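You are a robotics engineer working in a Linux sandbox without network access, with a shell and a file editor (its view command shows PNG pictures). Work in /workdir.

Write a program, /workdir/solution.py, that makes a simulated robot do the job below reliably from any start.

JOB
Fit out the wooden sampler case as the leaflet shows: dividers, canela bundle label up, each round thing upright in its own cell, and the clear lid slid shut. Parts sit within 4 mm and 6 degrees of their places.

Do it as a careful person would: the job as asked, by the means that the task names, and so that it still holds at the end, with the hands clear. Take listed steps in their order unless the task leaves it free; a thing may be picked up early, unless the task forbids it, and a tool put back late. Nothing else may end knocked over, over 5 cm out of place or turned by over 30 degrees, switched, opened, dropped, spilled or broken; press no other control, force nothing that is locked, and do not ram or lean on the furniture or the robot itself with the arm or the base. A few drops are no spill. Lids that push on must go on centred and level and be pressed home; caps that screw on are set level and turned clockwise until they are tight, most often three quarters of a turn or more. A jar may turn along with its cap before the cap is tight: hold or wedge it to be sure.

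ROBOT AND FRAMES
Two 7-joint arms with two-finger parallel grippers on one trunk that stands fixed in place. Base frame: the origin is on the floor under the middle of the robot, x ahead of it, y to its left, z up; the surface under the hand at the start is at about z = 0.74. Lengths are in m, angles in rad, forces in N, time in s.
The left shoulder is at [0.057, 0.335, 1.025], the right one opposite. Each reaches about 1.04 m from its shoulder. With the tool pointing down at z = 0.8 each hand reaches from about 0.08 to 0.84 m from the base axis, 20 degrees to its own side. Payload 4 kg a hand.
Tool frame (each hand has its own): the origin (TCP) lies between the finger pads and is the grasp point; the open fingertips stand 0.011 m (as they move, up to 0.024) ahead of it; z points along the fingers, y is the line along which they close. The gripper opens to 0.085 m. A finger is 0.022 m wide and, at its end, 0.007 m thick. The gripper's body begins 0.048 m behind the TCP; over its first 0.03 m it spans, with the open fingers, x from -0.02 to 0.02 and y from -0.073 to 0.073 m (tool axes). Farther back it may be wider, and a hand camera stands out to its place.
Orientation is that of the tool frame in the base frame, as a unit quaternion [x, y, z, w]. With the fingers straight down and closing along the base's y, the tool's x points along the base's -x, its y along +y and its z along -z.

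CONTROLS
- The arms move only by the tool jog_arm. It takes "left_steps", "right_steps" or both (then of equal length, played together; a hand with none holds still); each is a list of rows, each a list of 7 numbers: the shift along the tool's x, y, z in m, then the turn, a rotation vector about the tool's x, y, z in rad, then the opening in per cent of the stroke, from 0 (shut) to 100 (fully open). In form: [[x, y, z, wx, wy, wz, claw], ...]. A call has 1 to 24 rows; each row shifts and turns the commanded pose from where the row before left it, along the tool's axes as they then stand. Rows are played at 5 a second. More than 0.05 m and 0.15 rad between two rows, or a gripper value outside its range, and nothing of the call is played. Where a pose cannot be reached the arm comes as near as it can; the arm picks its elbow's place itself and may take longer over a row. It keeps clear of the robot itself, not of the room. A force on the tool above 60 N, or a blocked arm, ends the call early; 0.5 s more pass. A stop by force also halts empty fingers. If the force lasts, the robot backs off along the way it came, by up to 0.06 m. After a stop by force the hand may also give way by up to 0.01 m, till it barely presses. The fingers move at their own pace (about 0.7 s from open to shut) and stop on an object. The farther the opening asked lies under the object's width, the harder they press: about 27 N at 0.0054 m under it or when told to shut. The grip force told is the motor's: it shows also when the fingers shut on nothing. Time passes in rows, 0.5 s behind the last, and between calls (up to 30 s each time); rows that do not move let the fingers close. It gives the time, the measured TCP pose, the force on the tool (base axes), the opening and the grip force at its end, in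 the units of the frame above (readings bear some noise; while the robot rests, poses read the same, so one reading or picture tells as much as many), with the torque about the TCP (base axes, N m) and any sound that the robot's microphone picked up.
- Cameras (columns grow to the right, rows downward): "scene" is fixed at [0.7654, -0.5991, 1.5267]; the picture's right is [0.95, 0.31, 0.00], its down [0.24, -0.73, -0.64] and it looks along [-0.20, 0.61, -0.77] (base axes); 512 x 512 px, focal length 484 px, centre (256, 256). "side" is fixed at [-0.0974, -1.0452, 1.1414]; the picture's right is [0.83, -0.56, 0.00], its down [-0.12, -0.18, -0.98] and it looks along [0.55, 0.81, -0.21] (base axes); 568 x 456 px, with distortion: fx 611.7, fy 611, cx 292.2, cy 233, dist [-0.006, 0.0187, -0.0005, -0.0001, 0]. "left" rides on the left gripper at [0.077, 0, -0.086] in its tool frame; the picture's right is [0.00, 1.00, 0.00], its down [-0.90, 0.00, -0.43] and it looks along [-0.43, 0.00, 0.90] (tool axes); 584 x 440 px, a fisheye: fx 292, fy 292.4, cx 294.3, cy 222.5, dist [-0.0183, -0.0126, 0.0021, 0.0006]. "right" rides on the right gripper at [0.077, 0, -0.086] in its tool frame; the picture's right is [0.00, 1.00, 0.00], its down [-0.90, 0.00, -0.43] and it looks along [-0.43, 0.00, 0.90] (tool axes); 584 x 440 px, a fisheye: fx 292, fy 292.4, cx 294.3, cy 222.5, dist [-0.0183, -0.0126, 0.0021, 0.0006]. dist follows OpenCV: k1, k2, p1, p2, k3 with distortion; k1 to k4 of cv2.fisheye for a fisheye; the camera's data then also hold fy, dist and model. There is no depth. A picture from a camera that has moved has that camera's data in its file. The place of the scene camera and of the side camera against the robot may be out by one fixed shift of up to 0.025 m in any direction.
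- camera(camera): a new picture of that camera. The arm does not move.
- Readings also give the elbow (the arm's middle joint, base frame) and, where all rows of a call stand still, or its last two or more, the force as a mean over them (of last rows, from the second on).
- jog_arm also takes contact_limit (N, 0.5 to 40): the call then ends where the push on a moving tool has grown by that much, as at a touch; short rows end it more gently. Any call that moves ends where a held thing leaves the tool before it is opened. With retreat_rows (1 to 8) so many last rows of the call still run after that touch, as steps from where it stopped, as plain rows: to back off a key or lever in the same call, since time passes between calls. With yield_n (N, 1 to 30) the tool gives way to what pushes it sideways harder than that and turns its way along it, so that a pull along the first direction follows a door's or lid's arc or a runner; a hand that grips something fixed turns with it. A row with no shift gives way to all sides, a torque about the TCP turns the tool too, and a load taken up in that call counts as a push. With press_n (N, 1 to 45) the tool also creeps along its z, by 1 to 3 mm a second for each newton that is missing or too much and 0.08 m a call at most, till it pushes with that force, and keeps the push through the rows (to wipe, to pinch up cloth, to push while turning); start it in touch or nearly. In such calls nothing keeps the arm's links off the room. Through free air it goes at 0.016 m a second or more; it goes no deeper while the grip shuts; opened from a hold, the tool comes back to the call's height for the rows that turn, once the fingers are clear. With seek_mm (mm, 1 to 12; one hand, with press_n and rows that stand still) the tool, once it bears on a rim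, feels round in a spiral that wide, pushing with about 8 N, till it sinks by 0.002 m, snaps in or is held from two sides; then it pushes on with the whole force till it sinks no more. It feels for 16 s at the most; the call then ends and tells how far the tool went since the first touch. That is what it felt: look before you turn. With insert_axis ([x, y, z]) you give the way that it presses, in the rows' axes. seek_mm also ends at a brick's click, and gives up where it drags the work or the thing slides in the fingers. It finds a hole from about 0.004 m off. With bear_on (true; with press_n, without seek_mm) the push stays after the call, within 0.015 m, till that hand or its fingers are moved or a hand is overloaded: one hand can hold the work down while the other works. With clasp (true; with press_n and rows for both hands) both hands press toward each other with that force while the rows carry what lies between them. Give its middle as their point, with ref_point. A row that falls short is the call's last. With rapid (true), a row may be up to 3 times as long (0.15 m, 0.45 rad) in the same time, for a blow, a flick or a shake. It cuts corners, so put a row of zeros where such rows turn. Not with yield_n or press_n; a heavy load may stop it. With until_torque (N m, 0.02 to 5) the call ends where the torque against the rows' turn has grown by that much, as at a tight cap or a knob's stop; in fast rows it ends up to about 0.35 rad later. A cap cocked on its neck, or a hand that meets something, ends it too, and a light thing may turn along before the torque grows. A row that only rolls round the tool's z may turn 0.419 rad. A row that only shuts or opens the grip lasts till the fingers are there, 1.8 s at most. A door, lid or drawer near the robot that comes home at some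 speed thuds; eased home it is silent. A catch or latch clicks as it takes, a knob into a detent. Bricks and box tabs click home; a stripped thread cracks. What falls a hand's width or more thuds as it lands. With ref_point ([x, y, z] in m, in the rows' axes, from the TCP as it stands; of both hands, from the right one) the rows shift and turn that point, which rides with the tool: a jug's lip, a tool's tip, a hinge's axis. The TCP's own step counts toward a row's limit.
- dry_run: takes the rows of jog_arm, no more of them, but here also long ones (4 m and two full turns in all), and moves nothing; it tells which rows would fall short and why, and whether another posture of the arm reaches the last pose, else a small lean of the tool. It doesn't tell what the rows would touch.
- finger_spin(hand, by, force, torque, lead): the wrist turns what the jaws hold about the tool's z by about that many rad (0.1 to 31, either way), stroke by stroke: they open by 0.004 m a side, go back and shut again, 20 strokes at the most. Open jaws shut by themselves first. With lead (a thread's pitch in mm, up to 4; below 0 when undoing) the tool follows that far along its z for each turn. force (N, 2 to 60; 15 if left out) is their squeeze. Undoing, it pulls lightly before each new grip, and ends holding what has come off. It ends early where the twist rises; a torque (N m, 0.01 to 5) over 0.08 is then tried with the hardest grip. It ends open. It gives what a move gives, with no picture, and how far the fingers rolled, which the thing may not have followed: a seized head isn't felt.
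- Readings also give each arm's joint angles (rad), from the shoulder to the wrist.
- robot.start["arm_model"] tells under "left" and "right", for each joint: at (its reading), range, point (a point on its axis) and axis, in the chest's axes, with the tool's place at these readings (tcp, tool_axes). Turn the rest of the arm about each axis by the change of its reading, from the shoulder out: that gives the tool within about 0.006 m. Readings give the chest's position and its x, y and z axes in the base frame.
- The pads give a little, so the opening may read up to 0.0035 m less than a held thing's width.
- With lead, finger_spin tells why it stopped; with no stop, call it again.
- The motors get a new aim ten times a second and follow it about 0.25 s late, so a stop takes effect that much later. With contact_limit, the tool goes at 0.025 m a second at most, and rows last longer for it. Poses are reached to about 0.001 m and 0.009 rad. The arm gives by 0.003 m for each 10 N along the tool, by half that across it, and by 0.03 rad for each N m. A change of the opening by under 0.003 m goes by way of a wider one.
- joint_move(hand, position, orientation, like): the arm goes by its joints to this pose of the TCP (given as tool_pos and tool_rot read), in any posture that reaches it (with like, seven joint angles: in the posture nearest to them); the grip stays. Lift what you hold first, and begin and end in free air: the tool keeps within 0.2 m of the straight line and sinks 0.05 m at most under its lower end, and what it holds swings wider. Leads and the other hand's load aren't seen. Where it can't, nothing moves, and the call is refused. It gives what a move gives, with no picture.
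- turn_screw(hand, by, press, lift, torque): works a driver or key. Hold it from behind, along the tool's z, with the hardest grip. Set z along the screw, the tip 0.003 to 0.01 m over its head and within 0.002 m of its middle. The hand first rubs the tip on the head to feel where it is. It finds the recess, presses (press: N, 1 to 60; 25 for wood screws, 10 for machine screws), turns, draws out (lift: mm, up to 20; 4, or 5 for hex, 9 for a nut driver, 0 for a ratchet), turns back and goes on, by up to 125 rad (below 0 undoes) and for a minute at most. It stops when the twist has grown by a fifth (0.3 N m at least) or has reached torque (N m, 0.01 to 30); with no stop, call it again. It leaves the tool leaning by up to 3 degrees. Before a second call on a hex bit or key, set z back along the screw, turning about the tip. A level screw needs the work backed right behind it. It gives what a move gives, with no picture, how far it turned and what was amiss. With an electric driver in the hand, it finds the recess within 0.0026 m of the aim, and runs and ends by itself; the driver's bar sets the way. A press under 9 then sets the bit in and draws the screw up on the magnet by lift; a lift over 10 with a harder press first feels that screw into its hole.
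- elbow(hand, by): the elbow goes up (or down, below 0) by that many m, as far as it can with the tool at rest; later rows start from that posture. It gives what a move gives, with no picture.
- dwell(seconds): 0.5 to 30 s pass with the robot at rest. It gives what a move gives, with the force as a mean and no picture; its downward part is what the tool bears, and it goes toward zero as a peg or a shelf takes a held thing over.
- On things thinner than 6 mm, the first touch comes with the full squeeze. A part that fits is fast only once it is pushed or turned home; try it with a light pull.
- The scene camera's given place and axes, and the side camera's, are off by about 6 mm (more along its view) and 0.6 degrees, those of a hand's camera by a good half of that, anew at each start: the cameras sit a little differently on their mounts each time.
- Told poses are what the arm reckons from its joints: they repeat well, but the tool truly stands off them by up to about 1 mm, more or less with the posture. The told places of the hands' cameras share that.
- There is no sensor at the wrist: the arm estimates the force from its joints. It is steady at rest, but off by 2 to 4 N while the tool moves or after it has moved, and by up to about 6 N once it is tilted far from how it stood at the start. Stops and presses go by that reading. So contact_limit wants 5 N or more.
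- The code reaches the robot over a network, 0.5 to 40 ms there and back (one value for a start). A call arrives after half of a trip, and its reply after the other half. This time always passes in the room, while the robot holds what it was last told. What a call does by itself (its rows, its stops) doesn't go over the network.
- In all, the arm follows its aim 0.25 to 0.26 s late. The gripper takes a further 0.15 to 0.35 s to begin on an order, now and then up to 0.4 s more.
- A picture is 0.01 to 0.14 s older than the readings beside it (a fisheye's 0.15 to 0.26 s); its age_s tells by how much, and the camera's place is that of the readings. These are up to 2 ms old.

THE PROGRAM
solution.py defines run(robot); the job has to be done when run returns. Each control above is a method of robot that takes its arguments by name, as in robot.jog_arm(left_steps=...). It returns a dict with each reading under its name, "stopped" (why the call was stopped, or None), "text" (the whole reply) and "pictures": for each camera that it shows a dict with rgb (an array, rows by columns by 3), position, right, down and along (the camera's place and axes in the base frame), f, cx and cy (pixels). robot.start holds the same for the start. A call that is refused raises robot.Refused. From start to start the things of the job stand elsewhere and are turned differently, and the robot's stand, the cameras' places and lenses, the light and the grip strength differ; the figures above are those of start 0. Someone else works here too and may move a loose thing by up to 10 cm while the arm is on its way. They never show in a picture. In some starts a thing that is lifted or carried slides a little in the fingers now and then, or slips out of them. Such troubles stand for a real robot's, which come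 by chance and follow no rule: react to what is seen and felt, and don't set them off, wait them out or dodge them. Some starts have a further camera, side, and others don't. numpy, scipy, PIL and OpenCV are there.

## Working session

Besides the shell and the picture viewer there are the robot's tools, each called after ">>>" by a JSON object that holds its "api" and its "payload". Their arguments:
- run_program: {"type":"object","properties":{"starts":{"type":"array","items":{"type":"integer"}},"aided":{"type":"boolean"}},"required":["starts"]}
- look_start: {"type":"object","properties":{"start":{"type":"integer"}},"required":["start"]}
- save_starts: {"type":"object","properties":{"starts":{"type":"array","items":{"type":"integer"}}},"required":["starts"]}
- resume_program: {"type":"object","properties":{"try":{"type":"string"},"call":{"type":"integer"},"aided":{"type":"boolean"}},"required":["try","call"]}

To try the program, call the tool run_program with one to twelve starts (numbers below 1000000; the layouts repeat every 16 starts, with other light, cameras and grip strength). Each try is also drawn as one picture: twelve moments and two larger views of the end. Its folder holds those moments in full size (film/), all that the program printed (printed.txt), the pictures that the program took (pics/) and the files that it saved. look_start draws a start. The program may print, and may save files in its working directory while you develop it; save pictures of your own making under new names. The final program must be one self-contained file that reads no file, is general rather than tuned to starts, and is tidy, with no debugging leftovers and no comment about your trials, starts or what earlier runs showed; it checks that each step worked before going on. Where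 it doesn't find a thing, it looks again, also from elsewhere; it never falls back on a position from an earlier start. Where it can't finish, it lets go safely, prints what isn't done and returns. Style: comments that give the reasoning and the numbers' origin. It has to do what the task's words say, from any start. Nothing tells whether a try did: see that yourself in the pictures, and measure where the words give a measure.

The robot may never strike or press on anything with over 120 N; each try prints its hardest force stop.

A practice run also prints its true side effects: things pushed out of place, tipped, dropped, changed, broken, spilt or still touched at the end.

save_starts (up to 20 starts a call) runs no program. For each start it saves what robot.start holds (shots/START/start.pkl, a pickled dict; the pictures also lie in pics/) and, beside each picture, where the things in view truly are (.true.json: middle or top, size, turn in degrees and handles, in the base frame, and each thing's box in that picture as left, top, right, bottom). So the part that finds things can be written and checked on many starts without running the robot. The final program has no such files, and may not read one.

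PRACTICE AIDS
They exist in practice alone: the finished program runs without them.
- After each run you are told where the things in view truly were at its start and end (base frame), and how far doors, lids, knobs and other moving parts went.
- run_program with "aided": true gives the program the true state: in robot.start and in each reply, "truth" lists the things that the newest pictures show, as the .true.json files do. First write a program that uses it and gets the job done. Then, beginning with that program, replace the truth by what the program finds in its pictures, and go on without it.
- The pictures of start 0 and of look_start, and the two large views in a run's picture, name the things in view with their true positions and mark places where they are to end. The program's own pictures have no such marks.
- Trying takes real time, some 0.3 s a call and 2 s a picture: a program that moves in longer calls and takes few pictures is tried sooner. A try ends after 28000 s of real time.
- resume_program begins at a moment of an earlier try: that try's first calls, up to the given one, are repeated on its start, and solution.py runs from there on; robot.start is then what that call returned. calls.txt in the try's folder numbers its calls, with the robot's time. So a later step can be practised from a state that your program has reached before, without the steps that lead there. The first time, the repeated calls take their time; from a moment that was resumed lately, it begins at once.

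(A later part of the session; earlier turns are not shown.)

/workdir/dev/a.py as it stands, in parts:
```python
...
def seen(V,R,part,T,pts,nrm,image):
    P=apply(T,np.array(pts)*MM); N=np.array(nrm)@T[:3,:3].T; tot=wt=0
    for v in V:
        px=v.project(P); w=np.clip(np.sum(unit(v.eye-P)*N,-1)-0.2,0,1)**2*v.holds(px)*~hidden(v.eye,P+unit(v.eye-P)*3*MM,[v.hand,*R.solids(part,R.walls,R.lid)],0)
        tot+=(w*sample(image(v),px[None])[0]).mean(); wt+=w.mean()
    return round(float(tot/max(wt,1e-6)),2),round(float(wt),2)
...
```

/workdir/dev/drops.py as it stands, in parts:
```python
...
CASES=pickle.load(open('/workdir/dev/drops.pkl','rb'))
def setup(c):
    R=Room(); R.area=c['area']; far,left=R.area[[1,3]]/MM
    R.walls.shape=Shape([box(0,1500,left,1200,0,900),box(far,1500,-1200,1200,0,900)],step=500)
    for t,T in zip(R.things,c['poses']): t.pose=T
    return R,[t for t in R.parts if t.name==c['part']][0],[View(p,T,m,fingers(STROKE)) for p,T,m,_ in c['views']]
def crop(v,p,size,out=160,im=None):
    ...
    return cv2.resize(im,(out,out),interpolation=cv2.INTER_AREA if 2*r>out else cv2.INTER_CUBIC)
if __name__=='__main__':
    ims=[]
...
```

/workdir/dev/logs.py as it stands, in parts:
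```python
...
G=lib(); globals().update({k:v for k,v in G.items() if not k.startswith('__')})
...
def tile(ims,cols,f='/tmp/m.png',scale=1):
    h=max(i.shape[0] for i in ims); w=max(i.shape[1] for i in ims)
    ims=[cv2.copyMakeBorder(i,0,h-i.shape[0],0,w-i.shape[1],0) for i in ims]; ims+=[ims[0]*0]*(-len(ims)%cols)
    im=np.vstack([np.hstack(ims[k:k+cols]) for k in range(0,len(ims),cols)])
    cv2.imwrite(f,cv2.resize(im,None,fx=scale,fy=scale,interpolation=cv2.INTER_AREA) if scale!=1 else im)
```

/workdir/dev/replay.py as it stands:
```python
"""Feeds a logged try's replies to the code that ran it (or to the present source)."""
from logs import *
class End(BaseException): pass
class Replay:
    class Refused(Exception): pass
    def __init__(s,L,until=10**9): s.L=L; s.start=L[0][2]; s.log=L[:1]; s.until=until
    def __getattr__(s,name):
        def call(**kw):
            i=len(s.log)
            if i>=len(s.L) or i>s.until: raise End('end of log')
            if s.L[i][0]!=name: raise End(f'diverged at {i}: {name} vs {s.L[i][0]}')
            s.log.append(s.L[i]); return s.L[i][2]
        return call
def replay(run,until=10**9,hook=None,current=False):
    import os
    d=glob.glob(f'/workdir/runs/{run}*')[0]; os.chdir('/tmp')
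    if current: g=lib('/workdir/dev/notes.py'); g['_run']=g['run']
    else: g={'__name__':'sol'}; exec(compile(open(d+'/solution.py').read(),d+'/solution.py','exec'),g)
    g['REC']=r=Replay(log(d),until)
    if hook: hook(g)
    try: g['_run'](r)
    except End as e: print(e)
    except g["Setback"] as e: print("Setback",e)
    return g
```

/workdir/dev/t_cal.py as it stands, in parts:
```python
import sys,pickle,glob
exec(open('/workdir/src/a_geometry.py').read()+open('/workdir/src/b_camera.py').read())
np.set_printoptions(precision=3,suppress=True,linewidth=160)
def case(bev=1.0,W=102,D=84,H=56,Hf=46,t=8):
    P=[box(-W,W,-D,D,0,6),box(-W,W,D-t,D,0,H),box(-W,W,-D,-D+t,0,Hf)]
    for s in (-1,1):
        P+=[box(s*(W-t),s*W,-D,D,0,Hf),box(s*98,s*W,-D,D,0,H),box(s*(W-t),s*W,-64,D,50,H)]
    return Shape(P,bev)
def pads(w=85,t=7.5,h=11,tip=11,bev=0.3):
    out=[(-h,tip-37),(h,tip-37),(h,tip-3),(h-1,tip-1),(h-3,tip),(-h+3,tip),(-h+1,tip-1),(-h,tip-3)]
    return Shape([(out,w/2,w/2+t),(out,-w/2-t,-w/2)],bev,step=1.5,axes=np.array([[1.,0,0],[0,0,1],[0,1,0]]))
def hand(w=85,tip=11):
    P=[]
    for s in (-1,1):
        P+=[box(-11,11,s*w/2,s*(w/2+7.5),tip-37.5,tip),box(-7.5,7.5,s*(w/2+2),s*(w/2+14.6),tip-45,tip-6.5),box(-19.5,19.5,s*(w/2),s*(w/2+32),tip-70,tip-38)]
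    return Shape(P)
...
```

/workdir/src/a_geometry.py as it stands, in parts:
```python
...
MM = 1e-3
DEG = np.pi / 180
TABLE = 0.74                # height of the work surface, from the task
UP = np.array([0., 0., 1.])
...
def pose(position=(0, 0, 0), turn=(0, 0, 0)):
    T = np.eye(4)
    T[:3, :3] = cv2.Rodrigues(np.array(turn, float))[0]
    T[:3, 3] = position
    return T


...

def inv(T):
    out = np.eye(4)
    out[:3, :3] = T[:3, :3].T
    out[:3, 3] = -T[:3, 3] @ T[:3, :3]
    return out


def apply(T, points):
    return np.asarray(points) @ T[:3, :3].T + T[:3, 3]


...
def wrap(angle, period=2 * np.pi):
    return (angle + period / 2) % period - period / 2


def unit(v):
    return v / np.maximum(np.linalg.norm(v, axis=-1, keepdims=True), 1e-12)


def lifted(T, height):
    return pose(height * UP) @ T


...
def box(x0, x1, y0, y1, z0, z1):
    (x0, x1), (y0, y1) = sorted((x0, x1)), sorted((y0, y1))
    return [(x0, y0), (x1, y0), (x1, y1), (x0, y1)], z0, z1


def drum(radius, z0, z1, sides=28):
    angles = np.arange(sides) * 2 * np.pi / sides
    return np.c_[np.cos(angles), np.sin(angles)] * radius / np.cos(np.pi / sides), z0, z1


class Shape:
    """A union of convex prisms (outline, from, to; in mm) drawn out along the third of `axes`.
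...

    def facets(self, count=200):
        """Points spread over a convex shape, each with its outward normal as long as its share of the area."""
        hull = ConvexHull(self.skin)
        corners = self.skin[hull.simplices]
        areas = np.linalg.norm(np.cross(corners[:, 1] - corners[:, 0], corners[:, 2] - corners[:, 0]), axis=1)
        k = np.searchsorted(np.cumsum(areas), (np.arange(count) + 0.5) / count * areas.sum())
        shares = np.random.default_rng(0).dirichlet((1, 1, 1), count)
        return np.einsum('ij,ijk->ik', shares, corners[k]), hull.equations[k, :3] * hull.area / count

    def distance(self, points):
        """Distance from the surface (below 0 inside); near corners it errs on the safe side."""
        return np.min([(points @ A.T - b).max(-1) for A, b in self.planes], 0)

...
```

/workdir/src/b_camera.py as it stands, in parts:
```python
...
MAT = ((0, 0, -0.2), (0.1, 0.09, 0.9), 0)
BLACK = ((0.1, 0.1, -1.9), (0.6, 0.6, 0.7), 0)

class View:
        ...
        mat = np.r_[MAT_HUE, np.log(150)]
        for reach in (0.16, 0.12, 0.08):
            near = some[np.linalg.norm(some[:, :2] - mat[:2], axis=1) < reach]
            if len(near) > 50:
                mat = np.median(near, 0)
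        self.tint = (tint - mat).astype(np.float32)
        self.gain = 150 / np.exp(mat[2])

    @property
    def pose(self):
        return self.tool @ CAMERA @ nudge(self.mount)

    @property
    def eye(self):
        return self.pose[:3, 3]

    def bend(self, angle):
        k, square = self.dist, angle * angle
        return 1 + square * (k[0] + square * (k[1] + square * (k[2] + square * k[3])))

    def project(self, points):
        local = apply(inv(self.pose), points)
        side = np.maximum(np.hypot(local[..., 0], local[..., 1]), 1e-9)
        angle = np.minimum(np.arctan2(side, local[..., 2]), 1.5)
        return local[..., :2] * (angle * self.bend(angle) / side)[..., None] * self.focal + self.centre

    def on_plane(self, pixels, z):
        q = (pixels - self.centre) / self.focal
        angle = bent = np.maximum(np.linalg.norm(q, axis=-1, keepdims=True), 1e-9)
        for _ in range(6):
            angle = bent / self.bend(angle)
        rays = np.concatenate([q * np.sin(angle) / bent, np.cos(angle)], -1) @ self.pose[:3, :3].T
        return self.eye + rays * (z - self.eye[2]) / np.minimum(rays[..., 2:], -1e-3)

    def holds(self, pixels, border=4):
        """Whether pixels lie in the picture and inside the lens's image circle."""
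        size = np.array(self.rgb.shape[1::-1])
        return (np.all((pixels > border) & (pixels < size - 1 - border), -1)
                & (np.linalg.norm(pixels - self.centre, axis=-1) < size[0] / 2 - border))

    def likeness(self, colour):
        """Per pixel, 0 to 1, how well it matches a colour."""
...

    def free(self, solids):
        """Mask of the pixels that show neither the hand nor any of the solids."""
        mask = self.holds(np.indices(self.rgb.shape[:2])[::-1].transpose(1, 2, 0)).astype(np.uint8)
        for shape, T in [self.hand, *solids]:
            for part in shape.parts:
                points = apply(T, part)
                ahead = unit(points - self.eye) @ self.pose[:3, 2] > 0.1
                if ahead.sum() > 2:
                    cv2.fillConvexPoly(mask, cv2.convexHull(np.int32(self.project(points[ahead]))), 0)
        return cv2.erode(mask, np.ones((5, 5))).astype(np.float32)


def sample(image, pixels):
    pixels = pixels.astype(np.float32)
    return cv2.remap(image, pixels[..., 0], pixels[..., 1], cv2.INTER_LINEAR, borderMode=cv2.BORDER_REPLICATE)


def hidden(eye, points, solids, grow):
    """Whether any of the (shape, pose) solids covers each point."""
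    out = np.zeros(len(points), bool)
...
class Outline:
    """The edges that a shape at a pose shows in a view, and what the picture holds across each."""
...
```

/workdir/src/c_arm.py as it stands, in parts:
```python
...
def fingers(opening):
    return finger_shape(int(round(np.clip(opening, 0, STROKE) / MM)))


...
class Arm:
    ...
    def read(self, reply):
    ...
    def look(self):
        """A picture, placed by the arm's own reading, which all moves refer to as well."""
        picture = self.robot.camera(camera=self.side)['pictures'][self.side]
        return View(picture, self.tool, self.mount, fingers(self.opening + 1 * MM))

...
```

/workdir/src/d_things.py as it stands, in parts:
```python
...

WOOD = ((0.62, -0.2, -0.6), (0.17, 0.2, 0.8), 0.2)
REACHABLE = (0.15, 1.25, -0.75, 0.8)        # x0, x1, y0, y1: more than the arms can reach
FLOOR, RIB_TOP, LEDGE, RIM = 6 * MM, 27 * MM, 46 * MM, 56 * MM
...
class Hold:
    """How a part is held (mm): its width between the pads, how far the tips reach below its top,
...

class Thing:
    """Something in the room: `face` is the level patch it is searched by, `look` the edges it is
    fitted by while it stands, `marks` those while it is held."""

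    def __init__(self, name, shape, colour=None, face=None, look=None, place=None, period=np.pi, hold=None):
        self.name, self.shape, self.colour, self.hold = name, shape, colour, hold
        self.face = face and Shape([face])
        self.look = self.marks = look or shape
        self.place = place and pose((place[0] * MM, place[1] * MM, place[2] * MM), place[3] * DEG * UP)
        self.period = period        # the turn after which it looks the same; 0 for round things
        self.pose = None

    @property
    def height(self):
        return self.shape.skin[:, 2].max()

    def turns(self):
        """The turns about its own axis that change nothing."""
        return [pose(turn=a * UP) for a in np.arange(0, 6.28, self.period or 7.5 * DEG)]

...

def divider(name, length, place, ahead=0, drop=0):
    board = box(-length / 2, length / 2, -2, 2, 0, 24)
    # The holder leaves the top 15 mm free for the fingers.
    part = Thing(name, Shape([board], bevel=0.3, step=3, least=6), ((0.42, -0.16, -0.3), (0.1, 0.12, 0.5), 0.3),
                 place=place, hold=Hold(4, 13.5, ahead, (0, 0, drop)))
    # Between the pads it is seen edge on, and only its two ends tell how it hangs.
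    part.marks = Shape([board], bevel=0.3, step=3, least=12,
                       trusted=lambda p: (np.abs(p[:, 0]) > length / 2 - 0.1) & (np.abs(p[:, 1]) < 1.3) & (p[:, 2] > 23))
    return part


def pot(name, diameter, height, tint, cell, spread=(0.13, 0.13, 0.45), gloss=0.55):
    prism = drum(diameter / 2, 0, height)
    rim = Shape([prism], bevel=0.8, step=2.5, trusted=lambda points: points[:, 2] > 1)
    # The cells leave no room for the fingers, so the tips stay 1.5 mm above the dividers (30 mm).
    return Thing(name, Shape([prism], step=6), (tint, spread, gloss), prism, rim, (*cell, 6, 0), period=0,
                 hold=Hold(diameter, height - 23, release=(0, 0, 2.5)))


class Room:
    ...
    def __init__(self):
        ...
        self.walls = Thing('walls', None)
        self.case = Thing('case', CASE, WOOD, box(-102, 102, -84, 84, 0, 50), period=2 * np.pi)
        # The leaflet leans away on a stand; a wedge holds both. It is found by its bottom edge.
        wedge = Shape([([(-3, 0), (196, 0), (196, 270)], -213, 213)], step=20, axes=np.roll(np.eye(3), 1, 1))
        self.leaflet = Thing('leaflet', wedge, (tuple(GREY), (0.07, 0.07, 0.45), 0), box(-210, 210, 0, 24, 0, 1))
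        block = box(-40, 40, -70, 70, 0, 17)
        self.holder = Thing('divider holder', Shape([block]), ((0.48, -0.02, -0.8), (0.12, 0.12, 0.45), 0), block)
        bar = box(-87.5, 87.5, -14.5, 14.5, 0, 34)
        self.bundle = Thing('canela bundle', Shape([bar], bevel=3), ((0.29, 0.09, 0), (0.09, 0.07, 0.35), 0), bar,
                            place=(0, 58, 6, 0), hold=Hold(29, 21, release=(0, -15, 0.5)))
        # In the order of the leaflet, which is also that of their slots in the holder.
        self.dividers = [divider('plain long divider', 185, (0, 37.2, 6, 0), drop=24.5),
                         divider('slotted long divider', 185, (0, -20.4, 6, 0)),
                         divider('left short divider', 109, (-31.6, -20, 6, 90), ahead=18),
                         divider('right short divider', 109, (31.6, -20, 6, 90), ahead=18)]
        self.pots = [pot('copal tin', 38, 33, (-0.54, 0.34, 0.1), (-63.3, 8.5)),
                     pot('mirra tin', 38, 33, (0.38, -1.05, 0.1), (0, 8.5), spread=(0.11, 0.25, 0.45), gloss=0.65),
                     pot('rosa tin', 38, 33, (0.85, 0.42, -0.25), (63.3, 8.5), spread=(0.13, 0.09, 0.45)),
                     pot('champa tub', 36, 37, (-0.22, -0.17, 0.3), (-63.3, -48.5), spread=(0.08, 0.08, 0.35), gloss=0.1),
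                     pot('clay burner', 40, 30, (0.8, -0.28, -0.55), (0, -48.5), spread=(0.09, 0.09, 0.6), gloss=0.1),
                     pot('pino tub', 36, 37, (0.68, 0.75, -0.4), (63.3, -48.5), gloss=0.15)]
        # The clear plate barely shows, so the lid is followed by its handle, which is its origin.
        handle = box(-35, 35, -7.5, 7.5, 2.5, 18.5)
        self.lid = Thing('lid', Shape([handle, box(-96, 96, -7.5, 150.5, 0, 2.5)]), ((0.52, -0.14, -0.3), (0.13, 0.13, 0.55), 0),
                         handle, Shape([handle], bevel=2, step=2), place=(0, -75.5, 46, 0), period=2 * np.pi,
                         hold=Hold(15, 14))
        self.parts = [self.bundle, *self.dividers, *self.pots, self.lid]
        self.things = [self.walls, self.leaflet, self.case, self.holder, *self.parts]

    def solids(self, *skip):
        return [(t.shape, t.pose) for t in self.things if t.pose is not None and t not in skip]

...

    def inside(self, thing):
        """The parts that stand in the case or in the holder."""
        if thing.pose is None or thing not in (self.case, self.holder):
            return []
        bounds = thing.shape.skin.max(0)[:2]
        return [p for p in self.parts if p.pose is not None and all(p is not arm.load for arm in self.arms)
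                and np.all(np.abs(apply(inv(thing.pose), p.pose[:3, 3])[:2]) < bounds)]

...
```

```bash
cd /workdir && cp -r src /tmp/src_before_rescue && python3 - <<'E'
def sub(p,old,new,n=1):
    s=open(p).read(); assert s.count(old)>=1,(p,old); open(p,'w').write(s.replace(old,new) if n==0 else s.replace(old,new,n))

# ---- camera
sub('src/b_camera.py','''    def free(self, solids):''','''    def owned(self, colour):
        """Per pixel, 0 to 1, whether it may belong to a thing of this colour, lit or in shade."""
        return np.minimum(2 * self.likeness((colour[0], (*colour[1][:2], 0.7), colour[2])), 1)

    @functools.cached_property
    def grain(self):
        """Per pixel: how much of an edge it is (0 to 1), and that times cos and sin of twice its direction."""
        smooth = cv2.GaussianBlur(np.log(self.rgb + 12), (0, 0), 0.8)
        gx, gy = (cv2.Sobel(smooth, -1, *order) / 8 for order in ((1, 0), (0, 1)))
        xx, yy, xy = (np.sum(a * b, 2) for a, b in ((gx, gx), (gy, gy), (gx, gy)))
        slope = np.sqrt(xx + yy + 1e-9)
        return np.dstack([xx + yy, yy - xx, -2 * xy]) / (slope * (slope + 0.08))[..., None]

    def free(self, solids):''')
sub('src/b_camera.py','''def sample(image, pixels):
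    pixels = pixels.astype(np.float32)
    return cv2.remap(image, pixels[..., 0], pixels[..., 1], cv2.INTER_LINEAR, borderMode=cv2.BORDER_REPLICATE)
''','''def sample(image, pixels):
    """The image at an array of pixels; OpenCV wants them as a sheet of moderate size."""
    count = pixels[..., 0].size
    sheet = np.resize(pixels.astype(np.float32), (count // 256 + 1, 256, 2))
    values = cv2.remap(image, sheet, None, cv2.INTER_LINEAR, borderMode=cv2.BORDER_REPLICATE)
    return values.reshape(-1, *image.shape[2:])[:count].reshape(pixels.shape[:-1] + image.shape[2:])
''')

open('src/b_fit.py','a').write('''

class Trace:
    """Finds a convex thing that may lie any way, by breeding poses that the views bear out."""

    # Per round: the size of a change (mm), how many poses go on, and how many changes each one tries.
    ROUNDS = ((8, 200, 12), (6, 200, 12), (5, 150, 16), (4, 120, 16), (3, 100, 20), (2.5, 80, 20),
              (2, 60, 25), (1.5, 40, 30), (1, 24, 30), (0.7, 12, 40), (0.5, 6, 60))

    def __init__(self, views, shape, colour, masked):
        self.views, self.shape, self.random = views, shape, np.random.default_rng(0)
        self.points, self.normals = shape.facets()
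        half = np.ptp(shape.skin, axis=0) / 2
        # A turn by these angles moves the thing's far corners as much as a unit shift does.
        self.scales = np.r_[1, 1, 1, 1.5 / np.sqrt(half @ half - half ** 2)]
        self.clues = []
        for view in views:
            # Mat and wood speak against a pose far more than a label or a glint does.
            own, ground = view.owned(colour), np.maximum(view.likeness(MAT), view.likeness(WOOD))
            near = 0.3 + 0.7 * cv2.dilate(cv2.blur(own, (3, 3)), np.ones((7, 7)))
            self.clues.append(np.dstack([own - (1 - own) * (0.12 + 0.4 * ground), near[..., None] * view.grain[..., 1:]])
                              * view.free(masked)[..., None])

    def score(self, poses, clues):
        """For each pose, how well its face shows the colour and its edges lie along those seen."""
        edges, first, second = self.shape.edges
        crease, along = np.sum(first * second, 1) < 0.7, unit(np.cross(first, second))
        turned, places = poses[:, :3, :3].transpose(0, 2, 1), poses[:, None, :3, 3]
        faces, lines, directions = self.points @ turned + places, edges @ turned + places, along @ turned
        total = 0
        for view, clue in zip(self.views, clues):
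            eye = (view.eye - places) @ poses[:, :3, :3]
            shown = np.maximum(np.sum(unit(eye - self.points) * self.normals, 2), 0)
            # On average a convex thing shows a quarter of its surface.
            fill = np.sum(shown * sample(clue, view.project(faces))[..., 0], 1) / (len(self.points) / 4)
            a, b = (np.sum((eye - edges) * side, 2) > 0 for side in (first, second))
            weight = (a != b) + 0.6 * (a & b & crease)
            k = np.nonzero(weight)
            pixels = view.project(lines[k])
            x, y = unit(view.project(lines[k] + MM * directions[k]) - pixels).T
            hit = np.sum(sample(clue, pixels)[:, 1:] * np.c_[x * x - y * y, 2 * x * y], 1)
            total += 0.3 * fill + np.bincount(k[0], weight[k] * hit, len(poses)) / np.maximum(weight.sum(1), 1)
        return total / len(self.views) - 50 * np.maximum(0, TABLE - 1 * MM - lines[..., 2].min(1))

    def offspring(self, poses, size, count):
        """Random changes of each pose about the thing's middle; the first is no change."""
        shape = len(poses), count, 6
        twists = self.random.normal(size=shape) * self.random.random(shape) * self.scales * size
        twists[:, 0] = 0
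        steps = stacked(Rotation.from_rotvec(twists[..., 3:].reshape(-1, 3)), self.shape.middle,
                        self.shape.middle + twists[..., :3].reshape(-1, 3))
        return poses[:, None] @ steps.reshape(*shape[:2], 4, 4)

    def breed(self, poses, rounds):
        for size, keep, count in rounds:
            clues = [cv2.GaussianBlur(clue, (0, 0), 0.3 + size / 2) * np.float32([1, 1 + size / 5, 1 + size / 5])
                     for clue in self.clues]
            poses = self.offspring(poses[np.argsort(-self.score(poses, clues))[:keep]], size * MM, count)
            scores = self.score(poses.reshape(-1, 4, 4), clues).reshape(-1, count)
            poses = poses[np.arange(len(poses)), scores.argmax(1)]
        return scores.max(), poses[scores.max(1).argmax()]

    def anywhere(self, area):
        """(score, pose) of the best match over an area, lying on the table or on what stands there."""
        seeds = [np.zeros((0, 3))]
        for view, clue in zip(self.views, self.clues):
            pixels = np.argwhere(cv2.blur(clue[..., 0], (3, 3)) > 0.3)[:, ::-1]
            if len(pixels):
                seeds.append(view.on_plane(self.random.choice(pixels, 20000), TABLE + self.random.uniform(0, 0.06, (20000, 1))))
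        seeds = np.concatenate(seeds)
        seeds = seeds[np.all((seeds[:, :2] > area[[0, 2]]) & (seeds[:, :2] < area[[1, 3]]), 1)]
        if not len(seeds):
            return 0.0, None
        # A long thing can lie only as steeply as the case is high.
        steepest = min(np.pi / 2, 0.05 / np.ptp(self.shape.skin[:, 0]))
        turns = Rotation.from_euler('ZYX', self.random.uniform(-1, 1, (8000, 3)) * (np.pi, steepest, np.pi))
        return self.breed(stacked(turns, self.shape.middle, self.random.choice(seeds, 8000)), self.ROUNDS)

    def near(self, T):
        """(score, pose) of the best match within about 10 mm of a pose."""
        return self.breed(self.offspring(T[None], 6 * MM, 1000)[0], self.ROUNDS[4:])
''')
sub('src/a_geometry.py','''def inv(T):''','''def stacked(turns, point, places):
    """An array of poses with these turns, which put a point of the thing at these places."""
    poses = np.tile(np.eye(4), (len(places), 1, 1))
    poses[:, :3, :3], poses[:, :3, 3] = turns.as_matrix(), places - turns.apply(point)
    return poses


def inv(T):''')
sub('src/a_geometry.py','''    def facets(self, count=200):
        """Points spread over a convex shape, each with its outward normal as long as its share of the area."""''','''    def facets(self, count=120):
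        """Points spread evenly over a convex shape's surface, and their outward normals."""''')
sub('src/a_geometry.py','hull.equations[k, :3] * hull.area / count','hull.equations[k, :3]')
sub('src/d_things.py','''WOOD = ((0.62, -0.2, -0.6), (0.17, 0.2, 0.8), 0.2)
''','')
sub('src/b_camera.py','''BLACK = (''','''WOOD = ((0.62, -0.2, -0.6), (0.17, 0.2, 0.8), 0.2)
BLACK = (''')

# ---- things
sub('src/d_things.py','''class Thing:
    """Something in the room: `face` is the level patch it is searched by, `look` the edges it is
    fitted by while it stands, `marks` those while it is held."""

    def __init__(self, name, shape, colour=None, face=None, look=None, place=None, period=np.pi, hold=None):
        self.name, self.shape, self.colour, self.hold = name, shape, colour, hold
        self.face = face and Shape([face])
        self.look = self.marks = look or shape
        self.place = place and pose((place[0] * MM, place[1] * MM, place[2] * MM), place[3] * DEG * UP)
        self.period = period        # the turn after which it looks the same; 0 for round things
        self.pose = None
''','''class Sign:
    """Points on a part (mm) with their normals that tell which way up it lies: the pictures show
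    edges there, or else a colour that isn't the part's, to a degree above `least`."""

    def __init__(self, points, normals, edges, least):
        self.points, self.normals, self.edges, self.least = np.array(points) * MM, np.array(normals), edges, least

    def evidence(self, views, T, colour, covers):
        """Above 0 if the sign is seen where a part at T has it, below 0 if it's missing, 0 if hidden."""
        points, normals = apply(T, self.points), self.normals @ T[:3, :3].T
        total = weight = 0
        for view in views:
            pixels, sight = view.project(points), unit(view.eye - points)
            w = (np.clip(np.sum(sight * normals, 1) - 0.2, 0, 1) ** 2 * view.holds(pixels)
                 * ~hidden(view.eye, points + 3 * MM * sight, [view.hand, *covers], 0))
            image = view.grain[..., 0] if self.edges else 1 - view.owned(colour)
            total, weight = total + np.mean(w * (sample(image, pixels) - self.least)), weight + w.mean()
        return total / (weight + 0.03)


def rings(radii, z):
    return [(*point, z) for radius in radii for point in drum(radius, 0, 0, 16)[0]]


class Thing:
    """Something in the room: `face` is the level patch it is searched by, `look` the edges it is
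    fitted by while it stands, `body` the prism it is traced and pinched by once it has fallen."""

    def __init__(self, name, shape, colour=None, face=None, look=None, place=None, period=np.pi,
                 hold=None, body=None, sign=None):
        self.name, self.shape, self.colour, self.hold, self.sign = name, shape, colour, hold, sign
        self.face = face and Shape([face])
        self.look = look or shape
        self.body = body and Shape([body], step=8, least=1 + bool(period), limbs=True)
        self.place = place and pose((place[0] * MM, place[1] * MM, place[2] * MM), place[3] * DEG * UP)
        self.period = period        # the turn after which it looks the same; 0 for round things
        self.pose = None
        self.lost = False           # if so, its pose only tells where to begin looking
        self.fitted = False         # it has been seen in its place in the case
''')
sub('src/d_things.py','''def divider(name, length, place, ahead=0, drop=0):
    board = box(-length / 2, length / 2, -2, 2, 0, 24)
    # The holder leaves the top 15 mm free for the fingers.
    part = Thing(name, Shape([board], bevel=0.3, step=3, least=6), ((0.42, -0.16, -0.3), (0.1, 0.12, 0.5), 0.3),
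                 place=place, hold=Hold(4, 13.5, ahead, (0, 0, drop)))
    # Between the pads it is seen edge on, and only its two ends tell how it hangs.
    part.marks = Shape([board], bevel=0.3, step=3, least=12,
                       trusted=lambda p: (np.abs(p[:, 0]) > length / 2 - 0.1) & (np.abs(p[:, 1]) < 1.3) & (p[:, 2] > 23))
    return part


def pot(name, diameter, height, tint, cell, spread=(0.13, 0.13, 0.45), gloss=0.55):
    prism = drum(diameter / 2, 0, height)
    rim = Shape([prism], bevel=0.8, step=2.5, trusted=lambda points: points[:, 2] > 1)
    # The cells leave no room for the fingers, so the tips stay 1.5 mm above the dividers (30 mm).
    return Thing(name, Shape([prism], step=6), (tint, spread, gloss), prism, rim, (*cell, 6, 0), period=0,
                 hold=Hold(diameter, height - 23, release=(0, 0, 2.5)))
''','''def divider(name, length, place, notches=(), ahead=0, drop=0):
    """`notches` are the middles (x, z) of its half laps, which are 6 mm wide and 12 mm deep."""
    board = box(-length / 2, length / 2, -2, 2, 0, 24)
    points = [(x + a, y, z + b) for x, z in notches for a in (-2, 0, 2) for b in (-3, 0, 3) for y in (-2, 2)]
    sign = Sign(points, [(0, y / 2, 0) for _, y, _ in points], edges=True, least=0.5) if notches else None
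    # The holder leaves the top 15 mm free for the fingers.
    return Thing(name, Shape([board], bevel=0.3, step=3, least=6), ((0.42, -0.16, -0.3), (0.1, 0.12, 0.5), 0.3),
                 place=place, hold=Hold(4, 13.5, ahead, (0, 0, drop)), body=board, sign=sign)


def pot(name, diameter, height, tint, cell, spread=(0.13, 0.13, 0.45), gloss=0.55, hollow=False):
    prism, depth = drum(diameter / 2, 0, height), 15
    rim = Shape([prism], bevel=0.8, step=2.5, trusted=lambda points: points[:, 2] > 1)
    # The burner has a hollow top; tins and tubs have a bottom of bare metal or card.
    sign = Sign(rings((11, 13), height), UP, True, 0.24) if hollow else Sign(rings((8, 14), 0), -UP, False, 0.45)
    # The cells leave no room for the fingers: the tips stop 1.5 mm above the dividers (30 mm),
    # and the pot slides down the rest of the way between the pads.
    return Thing(name, Shape([prism], step=6), (tint, spread, gloss), prism, rim, (*cell, 6, 0), period=0,
                 hold=Hold(diameter, depth, release=(0, 0, 31.5 + depth - height - 6)),
                 body=drum(diameter / 2 - 0.3, 0, height, 24), sign=sign)
''')
sub('src/d_things.py','''        self.bundle = Thing('canela bundle', Shape([bar], bevel=3), ((0.29, 0.09, 0), (0.09, 0.07, 0.35), 0), bar,
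                            place=(0, 58, 6, 0), hold=Hold(29, 21, release=(0, -15, 0.5)))
''','''        # Opposite the label, two bare bars show through the wrap.
        stripes = Sign([(x, y, 0) for x in range(-70, 71, 10) for y in (-11, -10, 10, 11)], -UP, False, 0.15)
        self.bundle = Thing('canela bundle', Shape([bar], bevel=3), ((0.29, 0.09, 0), (0.09, 0.07, 0.35), 0), bar,
                            place=(0, 58, 6, 0), hold=Hold(29, 21, release=(0, -15, 0.5)), body=bar, sign=stripes)
''')
sub('src/d_things.py',"divider('slotted long divider', 185, (0, -20.4, 6, 0)),","divider('slotted long divider', 185, (0, -20.4, 6, 0), [(-31.6, 18), (31.6, 18)]),")
sub('src/d_things.py',"6, 90), ahead=18)","6, 90), [(0, 6)], ahead=18)",0)
sub('src/d_things.py',"spread=(0.09, 0.09, 0.6), gloss=0.1),","spread=(0.09, 0.09, 0.6), gloss=0.1, hollow=True),")
sub('src/d_things.py',"hold=Hold(15, 14))","hold=Hold(15, 14), body=handle)")
sub('src/d_things.py',"if t.pose is not None and t not in skip]","if t.pose is not None and not t.lost and t not in skip]")
sub('src/d_things.py','''    def inside(self, thing):''','''    def trace(self, part, views):
        """A search for a fallen part in which the things of like colour are left out."""
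        alike = [*self.dividers, self.lid] if part in (*self.dividers, self.lid) else []
        masked = [(t.body, t.pose) for t in alike if t is not part and t.pose is not None and not t.lost]
        return Trace(views, part.body, part.colour, masked + [arm.solid() for arm in self.arms if arm.load])

    def right_way_up(self, part, views, T):
        """Of the poses in which the part fills the same space as at T, the one that its sign bears out."""
        middle = pose(part.body.middle)
        rolls = np.arange(0, 360, 90 if part is self.bundle else 180) * DEG
        options = [T @ middle @ pose(turn=(roll, 0, 0)) @ inv(middle) for roll in rolls]
        # Where the sign can't be seen, upright is the likeliest.
        return max(options, key=lambda T: 0.01 * T[2, 2] + (
            part.sign.evidence(views, T, part.colour, self.solids(part, self.walls, self.lid)) if part.sign else 0))

    def rested(self, part, T):
        """T, set level if it is within 9 degrees and 4 mm of lying flat on the mat or in the case."""
        axes = np.r_[T[:3, :3].T, -T[:3, :3].T]
        upward = axes[axes[:, 2].argmax()] if part.period or abs(T[2, 2]) > 0.7 else unit(UP - T[2, 2] * T[:3, 2])
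        middle = pose(apply(T, part.body.middle))
        level = middle @ pose(turn=np.cross(upward, UP)) @ inv(middle) @ T
        foot = apply(level, part.shape.skin)[:, 2].min() - TABLE
        x, y = np.abs(apply(inv(self.case.pose), middle[:3, 3])[:2])
        ground = 0 if x > 102 * MM or y > 84 * MM else FLOOR
        return lifted(level, ground - foot) if upward[2] > np.cos(9 * DEG) and abs(foot - ground) < 4 * MM else T

    def inside(self, thing):''')
E
cat > dev/t_trace.py <<'E'
from drops import *
import time
def report(part,T,t):
    c=apply(T,part.shape.middle); tilt=np.arccos(np.clip(T[2,2],-1,1))/DEG
    return 'err %s tilt %3.0f/%3.0f'%(np.round((c-t['centre'])*1e3),tilt,t['tilt'])
if __name__=='__main__':
  for k in (map(int,sys.argv[1:]) if sys.argv[1:] else [0,1,2,4,7,8,10,11,12,13,15,17,19,20,21,22,23,24,26,29,30,5,18]):
    c=CASES[k]; R,part,V=setup(c); t=c['truth']; t0=time.time()
    s,T=R.trace(part,V).anywhere(R.area)
    T=R.rested(part,R.right_way_up(part,V,T))
    print(k,part.name[:10],'%.2f'%s,report(part,T,t),'%.1fs'%(time.time()-t0),flush=True)
E
cd dev && python3 t_trace.py
```

```text
0 canela bun 0.63 err [2. 0. 0.] tilt 180/180 4.2s
1 plain long 1.18 err [-1. -1.  0.] tilt  90/ 90 4.3s
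2 slotted lo 1.02 err [-1. -7. -2.] tilt  90/ 90 4.2s
4 right shor 0.72 err [-308.  -66.   34.] tilt  88/ 72 3.3s
7 champa tub 0.53 err [-1. -0.  0.] tilt  90/ 90 3.7s
8 clay burne 0.87 err [-0.  0.  0.] tilt 180/180 3.5s
10 plain long 1.10 err [-0. -0.  1.] tilt  85/ 89 4.2s
11 slotted lo 0.80 err [ 1. -2.  0.] tilt   0/  0 4.4s
12 left short 0.74 err [ 1. -1.  3.] tilt 101/ 90 3.5s
13 right shor 1.19 err [ 0. -1.  0.] tilt  90/ 90 3.4s
15 mirra tin 0.85 err [ 1. -0.  0.] tilt  22/ 26 4.0s
17 champa tub 0.45 err [ 0. -1.  0.] tilt  90/ 90 4.3s
19 pino tub 0.73 err [ 0.  0. -1.] tilt  45/ 44 4.2s
20 canela bun 0.82 err [-2.  1.  1.] tilt  90/ 90 4.6s
21 plain long 0.74 err [-1. -0.  1.] tilt  17/ 18 4.6s
22 slotted lo 1.16 err [-1.  1.  0.] tilt  90/ 90 4.3s
23 left short 1.22 err [-1.  0.  0.] tilt  90/ 90 3.2s
24 right shor 1.14 err [-1. -1.  0.] tilt  90/ 90 3.6s
26 mirra tin 0.62 err [0. 0. 0.] tilt  90/ 90 4.3s
29 clay burne 0.73 err [-1. -0.  0.] tilt  90/ 90 3.8s
30 pino tub 0.55 err [1. 0. 0.] tilt  90/ 90 3.8s
5 copal tin 0.96 err [-1.  0.  1.] tilt   0/  0 3.7s
18 clay burne 0.91 err [-0. -0.  0.] tilt   0/  0 3.4s
```

```bash
cd /workdir && cat > dev/ed.py <<'E'
def sub(p,old,new,n=1):
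    p='/workdir/src/'+p; s=open(p).read(); assert s.count(old)>=1,(p,old); open(p,'w').write(s.replace(old,new) if n==0 else s.replace(old,new,n))
def between(p,a,b,new):
    p='/workdir/src/'+p; s=open(p).read(); i=s.index(a); j=s.index(b,i) if b else len(s); open(p,'w').write(s[:i]+new+s[j:])
E
cd dev && python3 - <<'E'
from ed import *
sub('b_fit.py','''    def __init__(self, views, shape, colour, masked):
        self.views, self.shape, self.random = views, shape, np.random.default_rng(0)
''','''    def __init__(self, views, shape, colour, masked, firm):
        """`masked` solids are cut out of the views; `firm` ones can't be entered and account for their own edges."""
        self.views, self.shape, self.firm, self.random = views, shape, firm, np.random.default_rng(0)
''')
sub('b_fit.py','''            self.clues.append(''','''            for pixel in (p for solid in firm for p in Outline(view, *solid).pixels):
                cv2.circle(near, np.int32(pixel + 0.5).tolist(), 3, 0.3, -1)
            self.clues.append(''')
sub('b_fit.py','''        return total / len(self.views) - 50 * np.maximum(0, TABLE - 1 * MM - lines[..., 2].min(1))
''','''        sunk = [TABLE - faces[..., 2]] + [-shape.distance(apply(inv(T), faces[:, ::3])) for shape, T in self.firm]
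        return total / len(self.views) - 0.05 * np.maximum(np.concatenate(sunk, 1).max(1) / MM - 1, 0)
''')
sub('d_things.py','''        return Trace(views, part.body, part.colour, masked + [arm.solid() for arm in self.arms if arm.load])
''','''        masked += [(fingers(arm.opening), arm.tool) for arm in self.arms if arm.load]
        return Trace(views, part.body, part.colour, masked, [(t.shape, t.pose) for t in (self.case, self.holder)])
''')
E
python3 t_trace.py 1 4 7 10 11 12 13 15 21 23 26 5; cat > a.py <<'E'
from replay import *
import copy,time
def hook(g):
    J=g['Job']; ins=J.install; A=g['Arm']; look=A.look; V=[]
    def lk(s):
        v=look(s); V.append(v); return v
    A.look=lk
    def install(s,part):
        R=s.room
        def test(tag,views):
            for name,k in(('long',0),('short',2),('burner',None),('champa',None),('bundle',None)):
                R2=G['Room'](); R2.area=R.area
                for a,b in zip(R2.things,R.things): a.pose=b.pose
                views2=[G['View'](dict(rgb=v.rgb,f=v.focal[0],fy=v.focal[1],cx=v.centre[0],cy=v.centre[1],dist=v.dist),v.tool,v.mount,v.hand[0]) for v in views]
                p=R2.dividers[k] if k is not None else [t for t in R2.parts if name in t.name][0]
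                masked=[(t.body,t.pose) for t in ([*R2.dividers,R2.lid] if k is not None else [p])]
                sc,T=G['Trace'](views2,p.body,p.colour,masked,[(t.shape,t.pose) for t in (R2.case,R2.holder)]).anywhere(R.area)
                print(tag,name,'%.2f'%sc,T is not None and np.round(apply(inv(R.case.pose),apply(T,p.body.middle))*1e3),flush=True)
        if part is R.bundle: test('start',V[-2:]); test('survey',V[:4])
        ins(s,part)
    J.install=install
replay('016_start54',hook=hook,until=30)
replay('016_start55',hook=hook,until=30)
E
python3 a.py
```

```text
1 plain long 1.17 err [-1. -1.  0.] tilt  90/ 90 5.4s
4 right shor 0.69 err [-310.  -91.   -4.] tilt  90/ 72 4.4s
7 champa tub 0.53 err [-0. -0.  0.] tilt  90/ 90 4.9s
10 plain long 1.09 err [-0.  1.  0.] tilt  90/ 89 5.1s
11 slotted lo 0.80 err [-0.  1.  0.] tilt   0/  0 5.3s
12 left short 0.75 err [ 1. -1.  0.] tilt  90/ 90 4.5s
13 right shor 1.18 err [ 0. -0.  0.] tilt  90/ 90 4.3s
15 mirra tin 0.84 err [ 1. -0.  0.] tilt  22/ 26 4.9s
21 plain long 0.72 err [-1. -0.  1.] tilt  18/ 18 5.2s
23 left short 1.20 err [-1.  1.  0.] tilt  90/ 90 4.1s
26 mirra tin 0.63 err [0. 0. 0.] tilt  90/ 90 4.9s
5 copal tin 0.96 err [-0.  0.  1.] tilt   0/  0 4.8s
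case [[0.84, 0.99], [0.82, 1.0]]
misfit 0.06487840729141395
start long 0.44 [-2.  7. 11.]
start short 0.56 [ 27. -28.  16.]
start burner 0.25 [-28. -58.  58.]
start champa 0.00 False
start bundle 0.26 [-160. -285.   40.]
survey long 0.56 [ 278. -285.   13.]
survey short 0.52 [ 274. -281.   24.]
survey burner 0.27 [-30.  49.  22.]
survey champa 0.06 [ 63. 140.  39.]
survey bundle 0.39 [-522. -219.   32.]
canela bundle None site [  0.6    0.   -94.03]
end of log
case [[0.82, 0.99], [0.84, 1.0]]
misfit 0.04716506423203835
start long 0.76 [ 128. -264.   19.]
start short 0.73 [ 103. -242.   36.]
start burner 0.26 [-24. -56.  65.]
start champa 0.00 False
start bundle 0.43 [-117. -240.   31.]
survey long 0.60 [ 208. -271.   21.]
survey short 0.66 [ 167. -268.   25.]
survey burner 0.12 [-13. -69.  60.]
survey champa 0.11 [213. 344.  23.]
survey bundle 0.46 [-113.  156.   28.]
end of log
```

```bash
cd /workdir/dev && python3 - <<'E'
from ed import *
sub('b_fit.py','''masked, firm):
        """`masked` solids are cut out of the views; `firm` ones can't be entered and account for their own edges."""
        self.views, self.shape, self.firm, self.random = views, shape, firm, np.random.default_rng(0)
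''','''area, masked, firm):
        """`masked` solids are cut out of the views; `firm` ones can't be entered and account for their own edges."""
        self.views, self.shape, self.area, self.firm = views, shape, area, firm
        self.random = np.random.default_rng(0)
''')
sub('b_fit.py','''        sunk = [TABLE - faces[..., 2]] + [-shape.distance(apply(inv(T), faces[:, ::3])) for shape, T in self.firm]
        return total / len(self.views) - 0.05 * np.maximum(np.concatenate(sunk, 1).max(1) / MM - 1, 0)
''','''        # It can't lie in the table, in a firm solid or off the area; each mm beyond the first costs.
        wrong = [TABLE - faces[..., 2], self.outside(faces.mean(1))]
        wrong += [-shape.distance(apply(inv(T), faces[:, ::3])) for shape, T in self.firm]
        return total / len(self.views) - 0.05 * np.maximum(np.concatenate(wrong, 1).max(1) / MM - 1, 0)

    def outside(self, points):
        return np.c_[self.area[[0, 2]] - points[:, :2], points[:, :2] - self.area[[1, 3]]]
''')
sub('b_fit.py','''    def anywhere(self, area):
        """(score, pose) of the best match over an area,''','''    def anywhere(self):
        """(score, pose) of the best match in the area,''')
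sub('b_fit.py','''seeds[np.all((seeds[:, :2] > area[[0, 2]]) & (seeds[:, :2] < area[[1, 3]]), 1)]''','''seeds[self.outside(seeds).max(1) < 0]''')
between('d_things.py','    def trace(self, part, views):','    def right_way_up','''    def trace(self, part, views):
        """The search for a fallen part. All but the pots are pale brown, as are the floor and the bare table."""
        masked = [(t.body, t.pose) for t in self.parts if part.period and t.period and t is not part and not t.lost]
        masked += [(fingers(arm.opening), arm.tool) for arm in self.arms if arm.load]
        # A pot may roll off the mat on the right, where the table goes on.
        area = self.area + ((0.005, 0, 0.005, 0) if part.period else (0, 0, -0.15, 0))
        return Trace(views, part.body, part.colour, area, masked, [(t.shape, t.pose) for t in (self.case, self.holder)])

''')
E
sed -i 's/anywhere(R.area)/anywhere()/' t_trace.py
python3 - <<'E'
s=open('/workdir/dev/drops.py').read()
s=s.replace("t.pose=T\n","t.pose=T; t.lost=T is None\n"); open('/workdir/dev/drops.py','w').write(s)
s=open('/workdir/dev/a.py').read()
s=s.replace("[*R2.dividers,R2.lid] if k is not None else [p]","[*R2.dividers,R2.lid,R2.bundle] if p.period else [p]").replace("p.colour,masked","p.colour,R.area+(.005,0,.005,0),masked").replace("anywhere(R.area)","anywhere()").replace("('burner',None),('champa',None),","")
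open('/workdir/dev/a.py','w').write(s)
E
python3 t_trace.py 4 12 21 24 0; python3 a.py
```

```text
4 right shor 0.44 err [-297.  -67.   54.] tilt 101/ 72 4.3s
12 left short 0.75 err [ 1. -1.  0.] tilt  90/ 90 4.3s
21 plain long 0.63 err [-213. -157.  -13.] tilt  40/ 18 5.3s
24 right shor 1.14 err [-1. -0.  0.] tilt  90/ 90 4.2s
0 canela bun 0.61 err [-0. -0.  0.] tilt 170/180 5.5s
case [[0.84, 0.99], [0.82, 1.0]]
misfit 0.06487840729141395
start long 0.46 [  1. -26.  15.]
start short 0.54 [ 31. -20.  15.]
start bundle 0.26 [-139. -279.   43.]
survey long 0.48 [ 231. -276.   47.]
survey short 0.48 [ 207. -280.   31.]
survey bundle 0.39 [-521. -218.   38.]
canela bundle None site [  0.6    0.   -94.03]
end of log
case [[0.82, 0.99], [0.84, 1.0]]
misfit 0.04716506423203835
start long 0.76 [ 130. -261.   22.]
start short 0.72 [ 160. -263.   20.]
start bundle 0.41 [-115. -230.   40.]
survey long 0.60 [ 204. -263.   30.]
survey short 0.68 [ 168. -261.   33.]
survey bundle 0.50 [-120.  157.   21.]
end of log
```

```bash
cd /workdir/dev && python3 - <<'E'
s=open('/workdir/dev/a.py').read()
s=s.replace("                print(tag","""                for v in views2[:2] if tag=='start' else views2[2:]:
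                    im=bgr(v)
                    for q in v.project(apply(T,p.shape.skin)): cv2.circle(im,tuple(np.int32(q*16)),12,(255,0,0),-1,cv2.LINE_AA,4)
                    IMS.append(im)
                print(tag""").replace(",('short',2),('bundle',None)",",").replace("replay('016_start54',hook=hook,until=30)","IMS=[]")+"tile(IMS,2,scale=.9)\n"
open('/workdir/dev/a.py','w').write(s)
E
python3 a.py
```

```text
case [[0.82, 0.99], [0.84, 1.0]]
misfit 0.04716506423203835
start long 0.76 [ 130. -261.   22.]
survey long 0.60 [ 204. -263.   30.]
end of log
```

View /tmp/m.png

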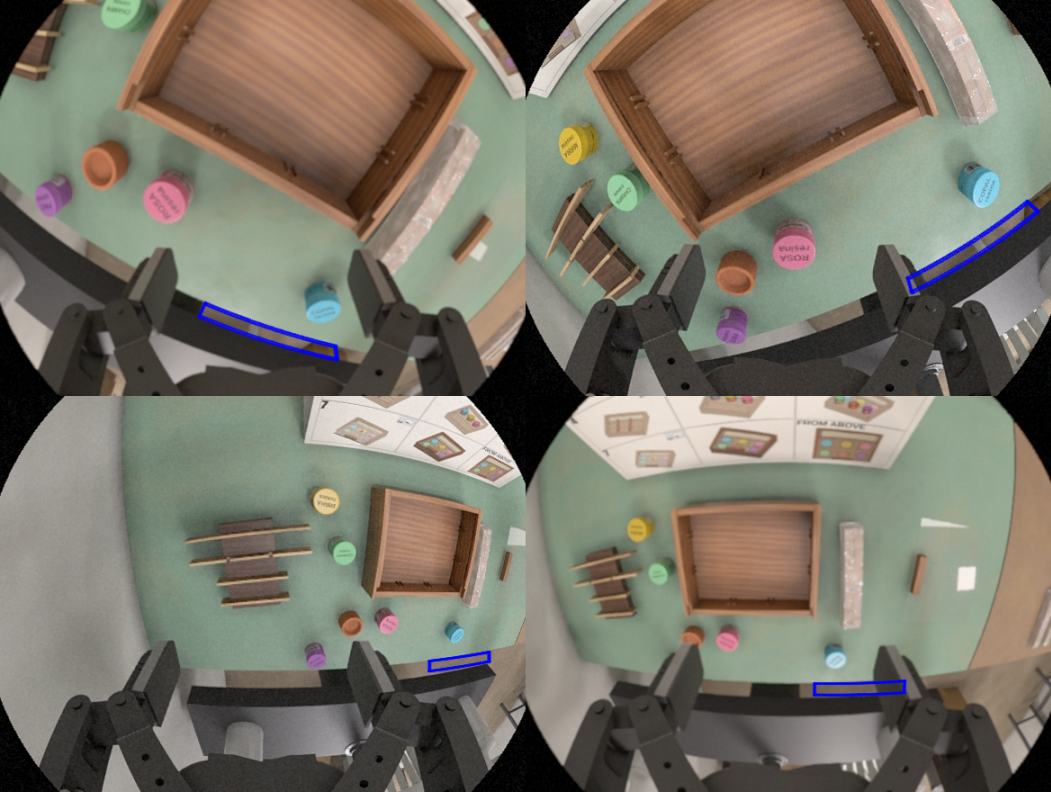

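```bash
cd /workdir/dev && python3 - <<'E'
from ed import *
sub('b_fit.py','''            self.clues.append(np.dstack([own - (1 - own) * (0.12 + 0.4 * ground), near[..., None] * view.grain[..., 1:]])
                              * view.free(masked)[..., None])
''','''            usable = view.free(masked) * (self.outside(view.on_plane(view.pixels, TABLE)).max(-1) < 0)
            self.clues.append(np.dstack([own - (1 - own) * (0.12 + 0.4 * ground), near[..., None] * view.grain[..., 1:]])
                              * usable[..., None])
''')
sub('b_fit.py','''np.c_[self.area[[0, 2]] - points[:, :2], points[:, :2] - self.area[[1, 3]]]''','''np.concatenate([self.area[[0, 2]] - points[..., :2], points[..., :2] - self.area[[1, 3]]], -1)''')
sub('b_camera.py','''self.holds(np.indices(self.rgb.shape[:2])[::-1].transpose(1, 2, 0))''','''self.holds(self.pixels)''')
sub('b_camera.py','''    def bend(self, angle):''','''    @property
    def pixels(self):
        return np.indices(self.rgb.shape[:2])[::-1].transpose(1, 2, 0)

    def bend(self, angle):''')
between('d_things.py','    def trace(self, part, views):','    def right_way_up','''    def trace(self, part, views, reach):
        """(score, pose) of a fallen part within reach of where it was last, or (0, None) if it isn't seen."""
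        # All but the pots are pale brown, as are the floor and the bare table, so only pots are
        # looked for beside the mat; they are also the ones that roll.
        area = self.area + ((0, 0, 0, 0) if part.period else (-0.04, 0.04, -0.2, 0.04))
        area = np.clip(part.pose[[0, 0, 1, 1], 3] + reach * np.array([-1, 1, -1, 1]), area[[0, 0, 2, 2]], area[[1, 1, 3, 3]])
        alike = [(t.body, t.pose) for t in self.parts if part.period and t.period and t is not part and not t.lost]
        firm = [(t.shape, t.pose) for t in (self.case, self.holder)]
        score, T = Trace(views, part.body, part.colour, area, alike, firm).anywhere()
        # Where there is none, the best match scores up to 0.5 for a board and 0.3 for a pot.
        return (score, T) if score > (0.55 if part.period else 0.35) else (0, None)

''')
E
python3 - <<'E'
s=open('/workdir/dev/t_trace.py').read()
s=s.replace("s,T=R.trace(part,V).anywhere()","part.pose=c['hint']; part.lost=True; s,T=R.trace(part,V,.2)\n    if T is None: print(k,'none'); continue"); open('/workdir/dev/t_trace.py','w').write(s)
E
python3 t_trace.py 4 12 21 24 0 17 30 11 29
```

```text
4 none
12 left short 0.74 err [ 1. -1.  0.] tilt  90/ 90 7.4s
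21 none
24 right shor 1.14 err [-1. -0.  0.] tilt  90/ 90 7.1s
0 canela bun 0.62 err [ 0. -1.  0.] tilt 180/180 7.1s
17 champa tub 0.43 err [ 1. -0.  0.] tilt  90/ 90 5.3s
30 pino tub 0.55 err [0. 1. 0.] tilt  90/ 90 4.9s
11 slotted lo 0.81 err [-0. -0.  0.] tilt   0/  0 6.0s
29 clay burne 0.74 err [-0. -0.  0.] tilt  90/ 90 5.0s
```

```bash
cd /workdir/dev && cat > a.py <<'E'
from drops import *
ims=[]
for k,j in((21,1),(10,2),(23,3)):
    c=CASES[k]; R,part,V=setup(c); v=V[j]
    ims+=[bgr(v),cv2.cvtColor(np.uint8(v.owned(part.colour)*255),8),cv2.cvtColor(np.uint8(np.clip((v.tint[...,0]-v.tint[...,1]*-1.0-.1)*400,0,255)),8)]
tile(ims,3,scale=.72)
E
python3 a.py
```

```text
(no output)
```

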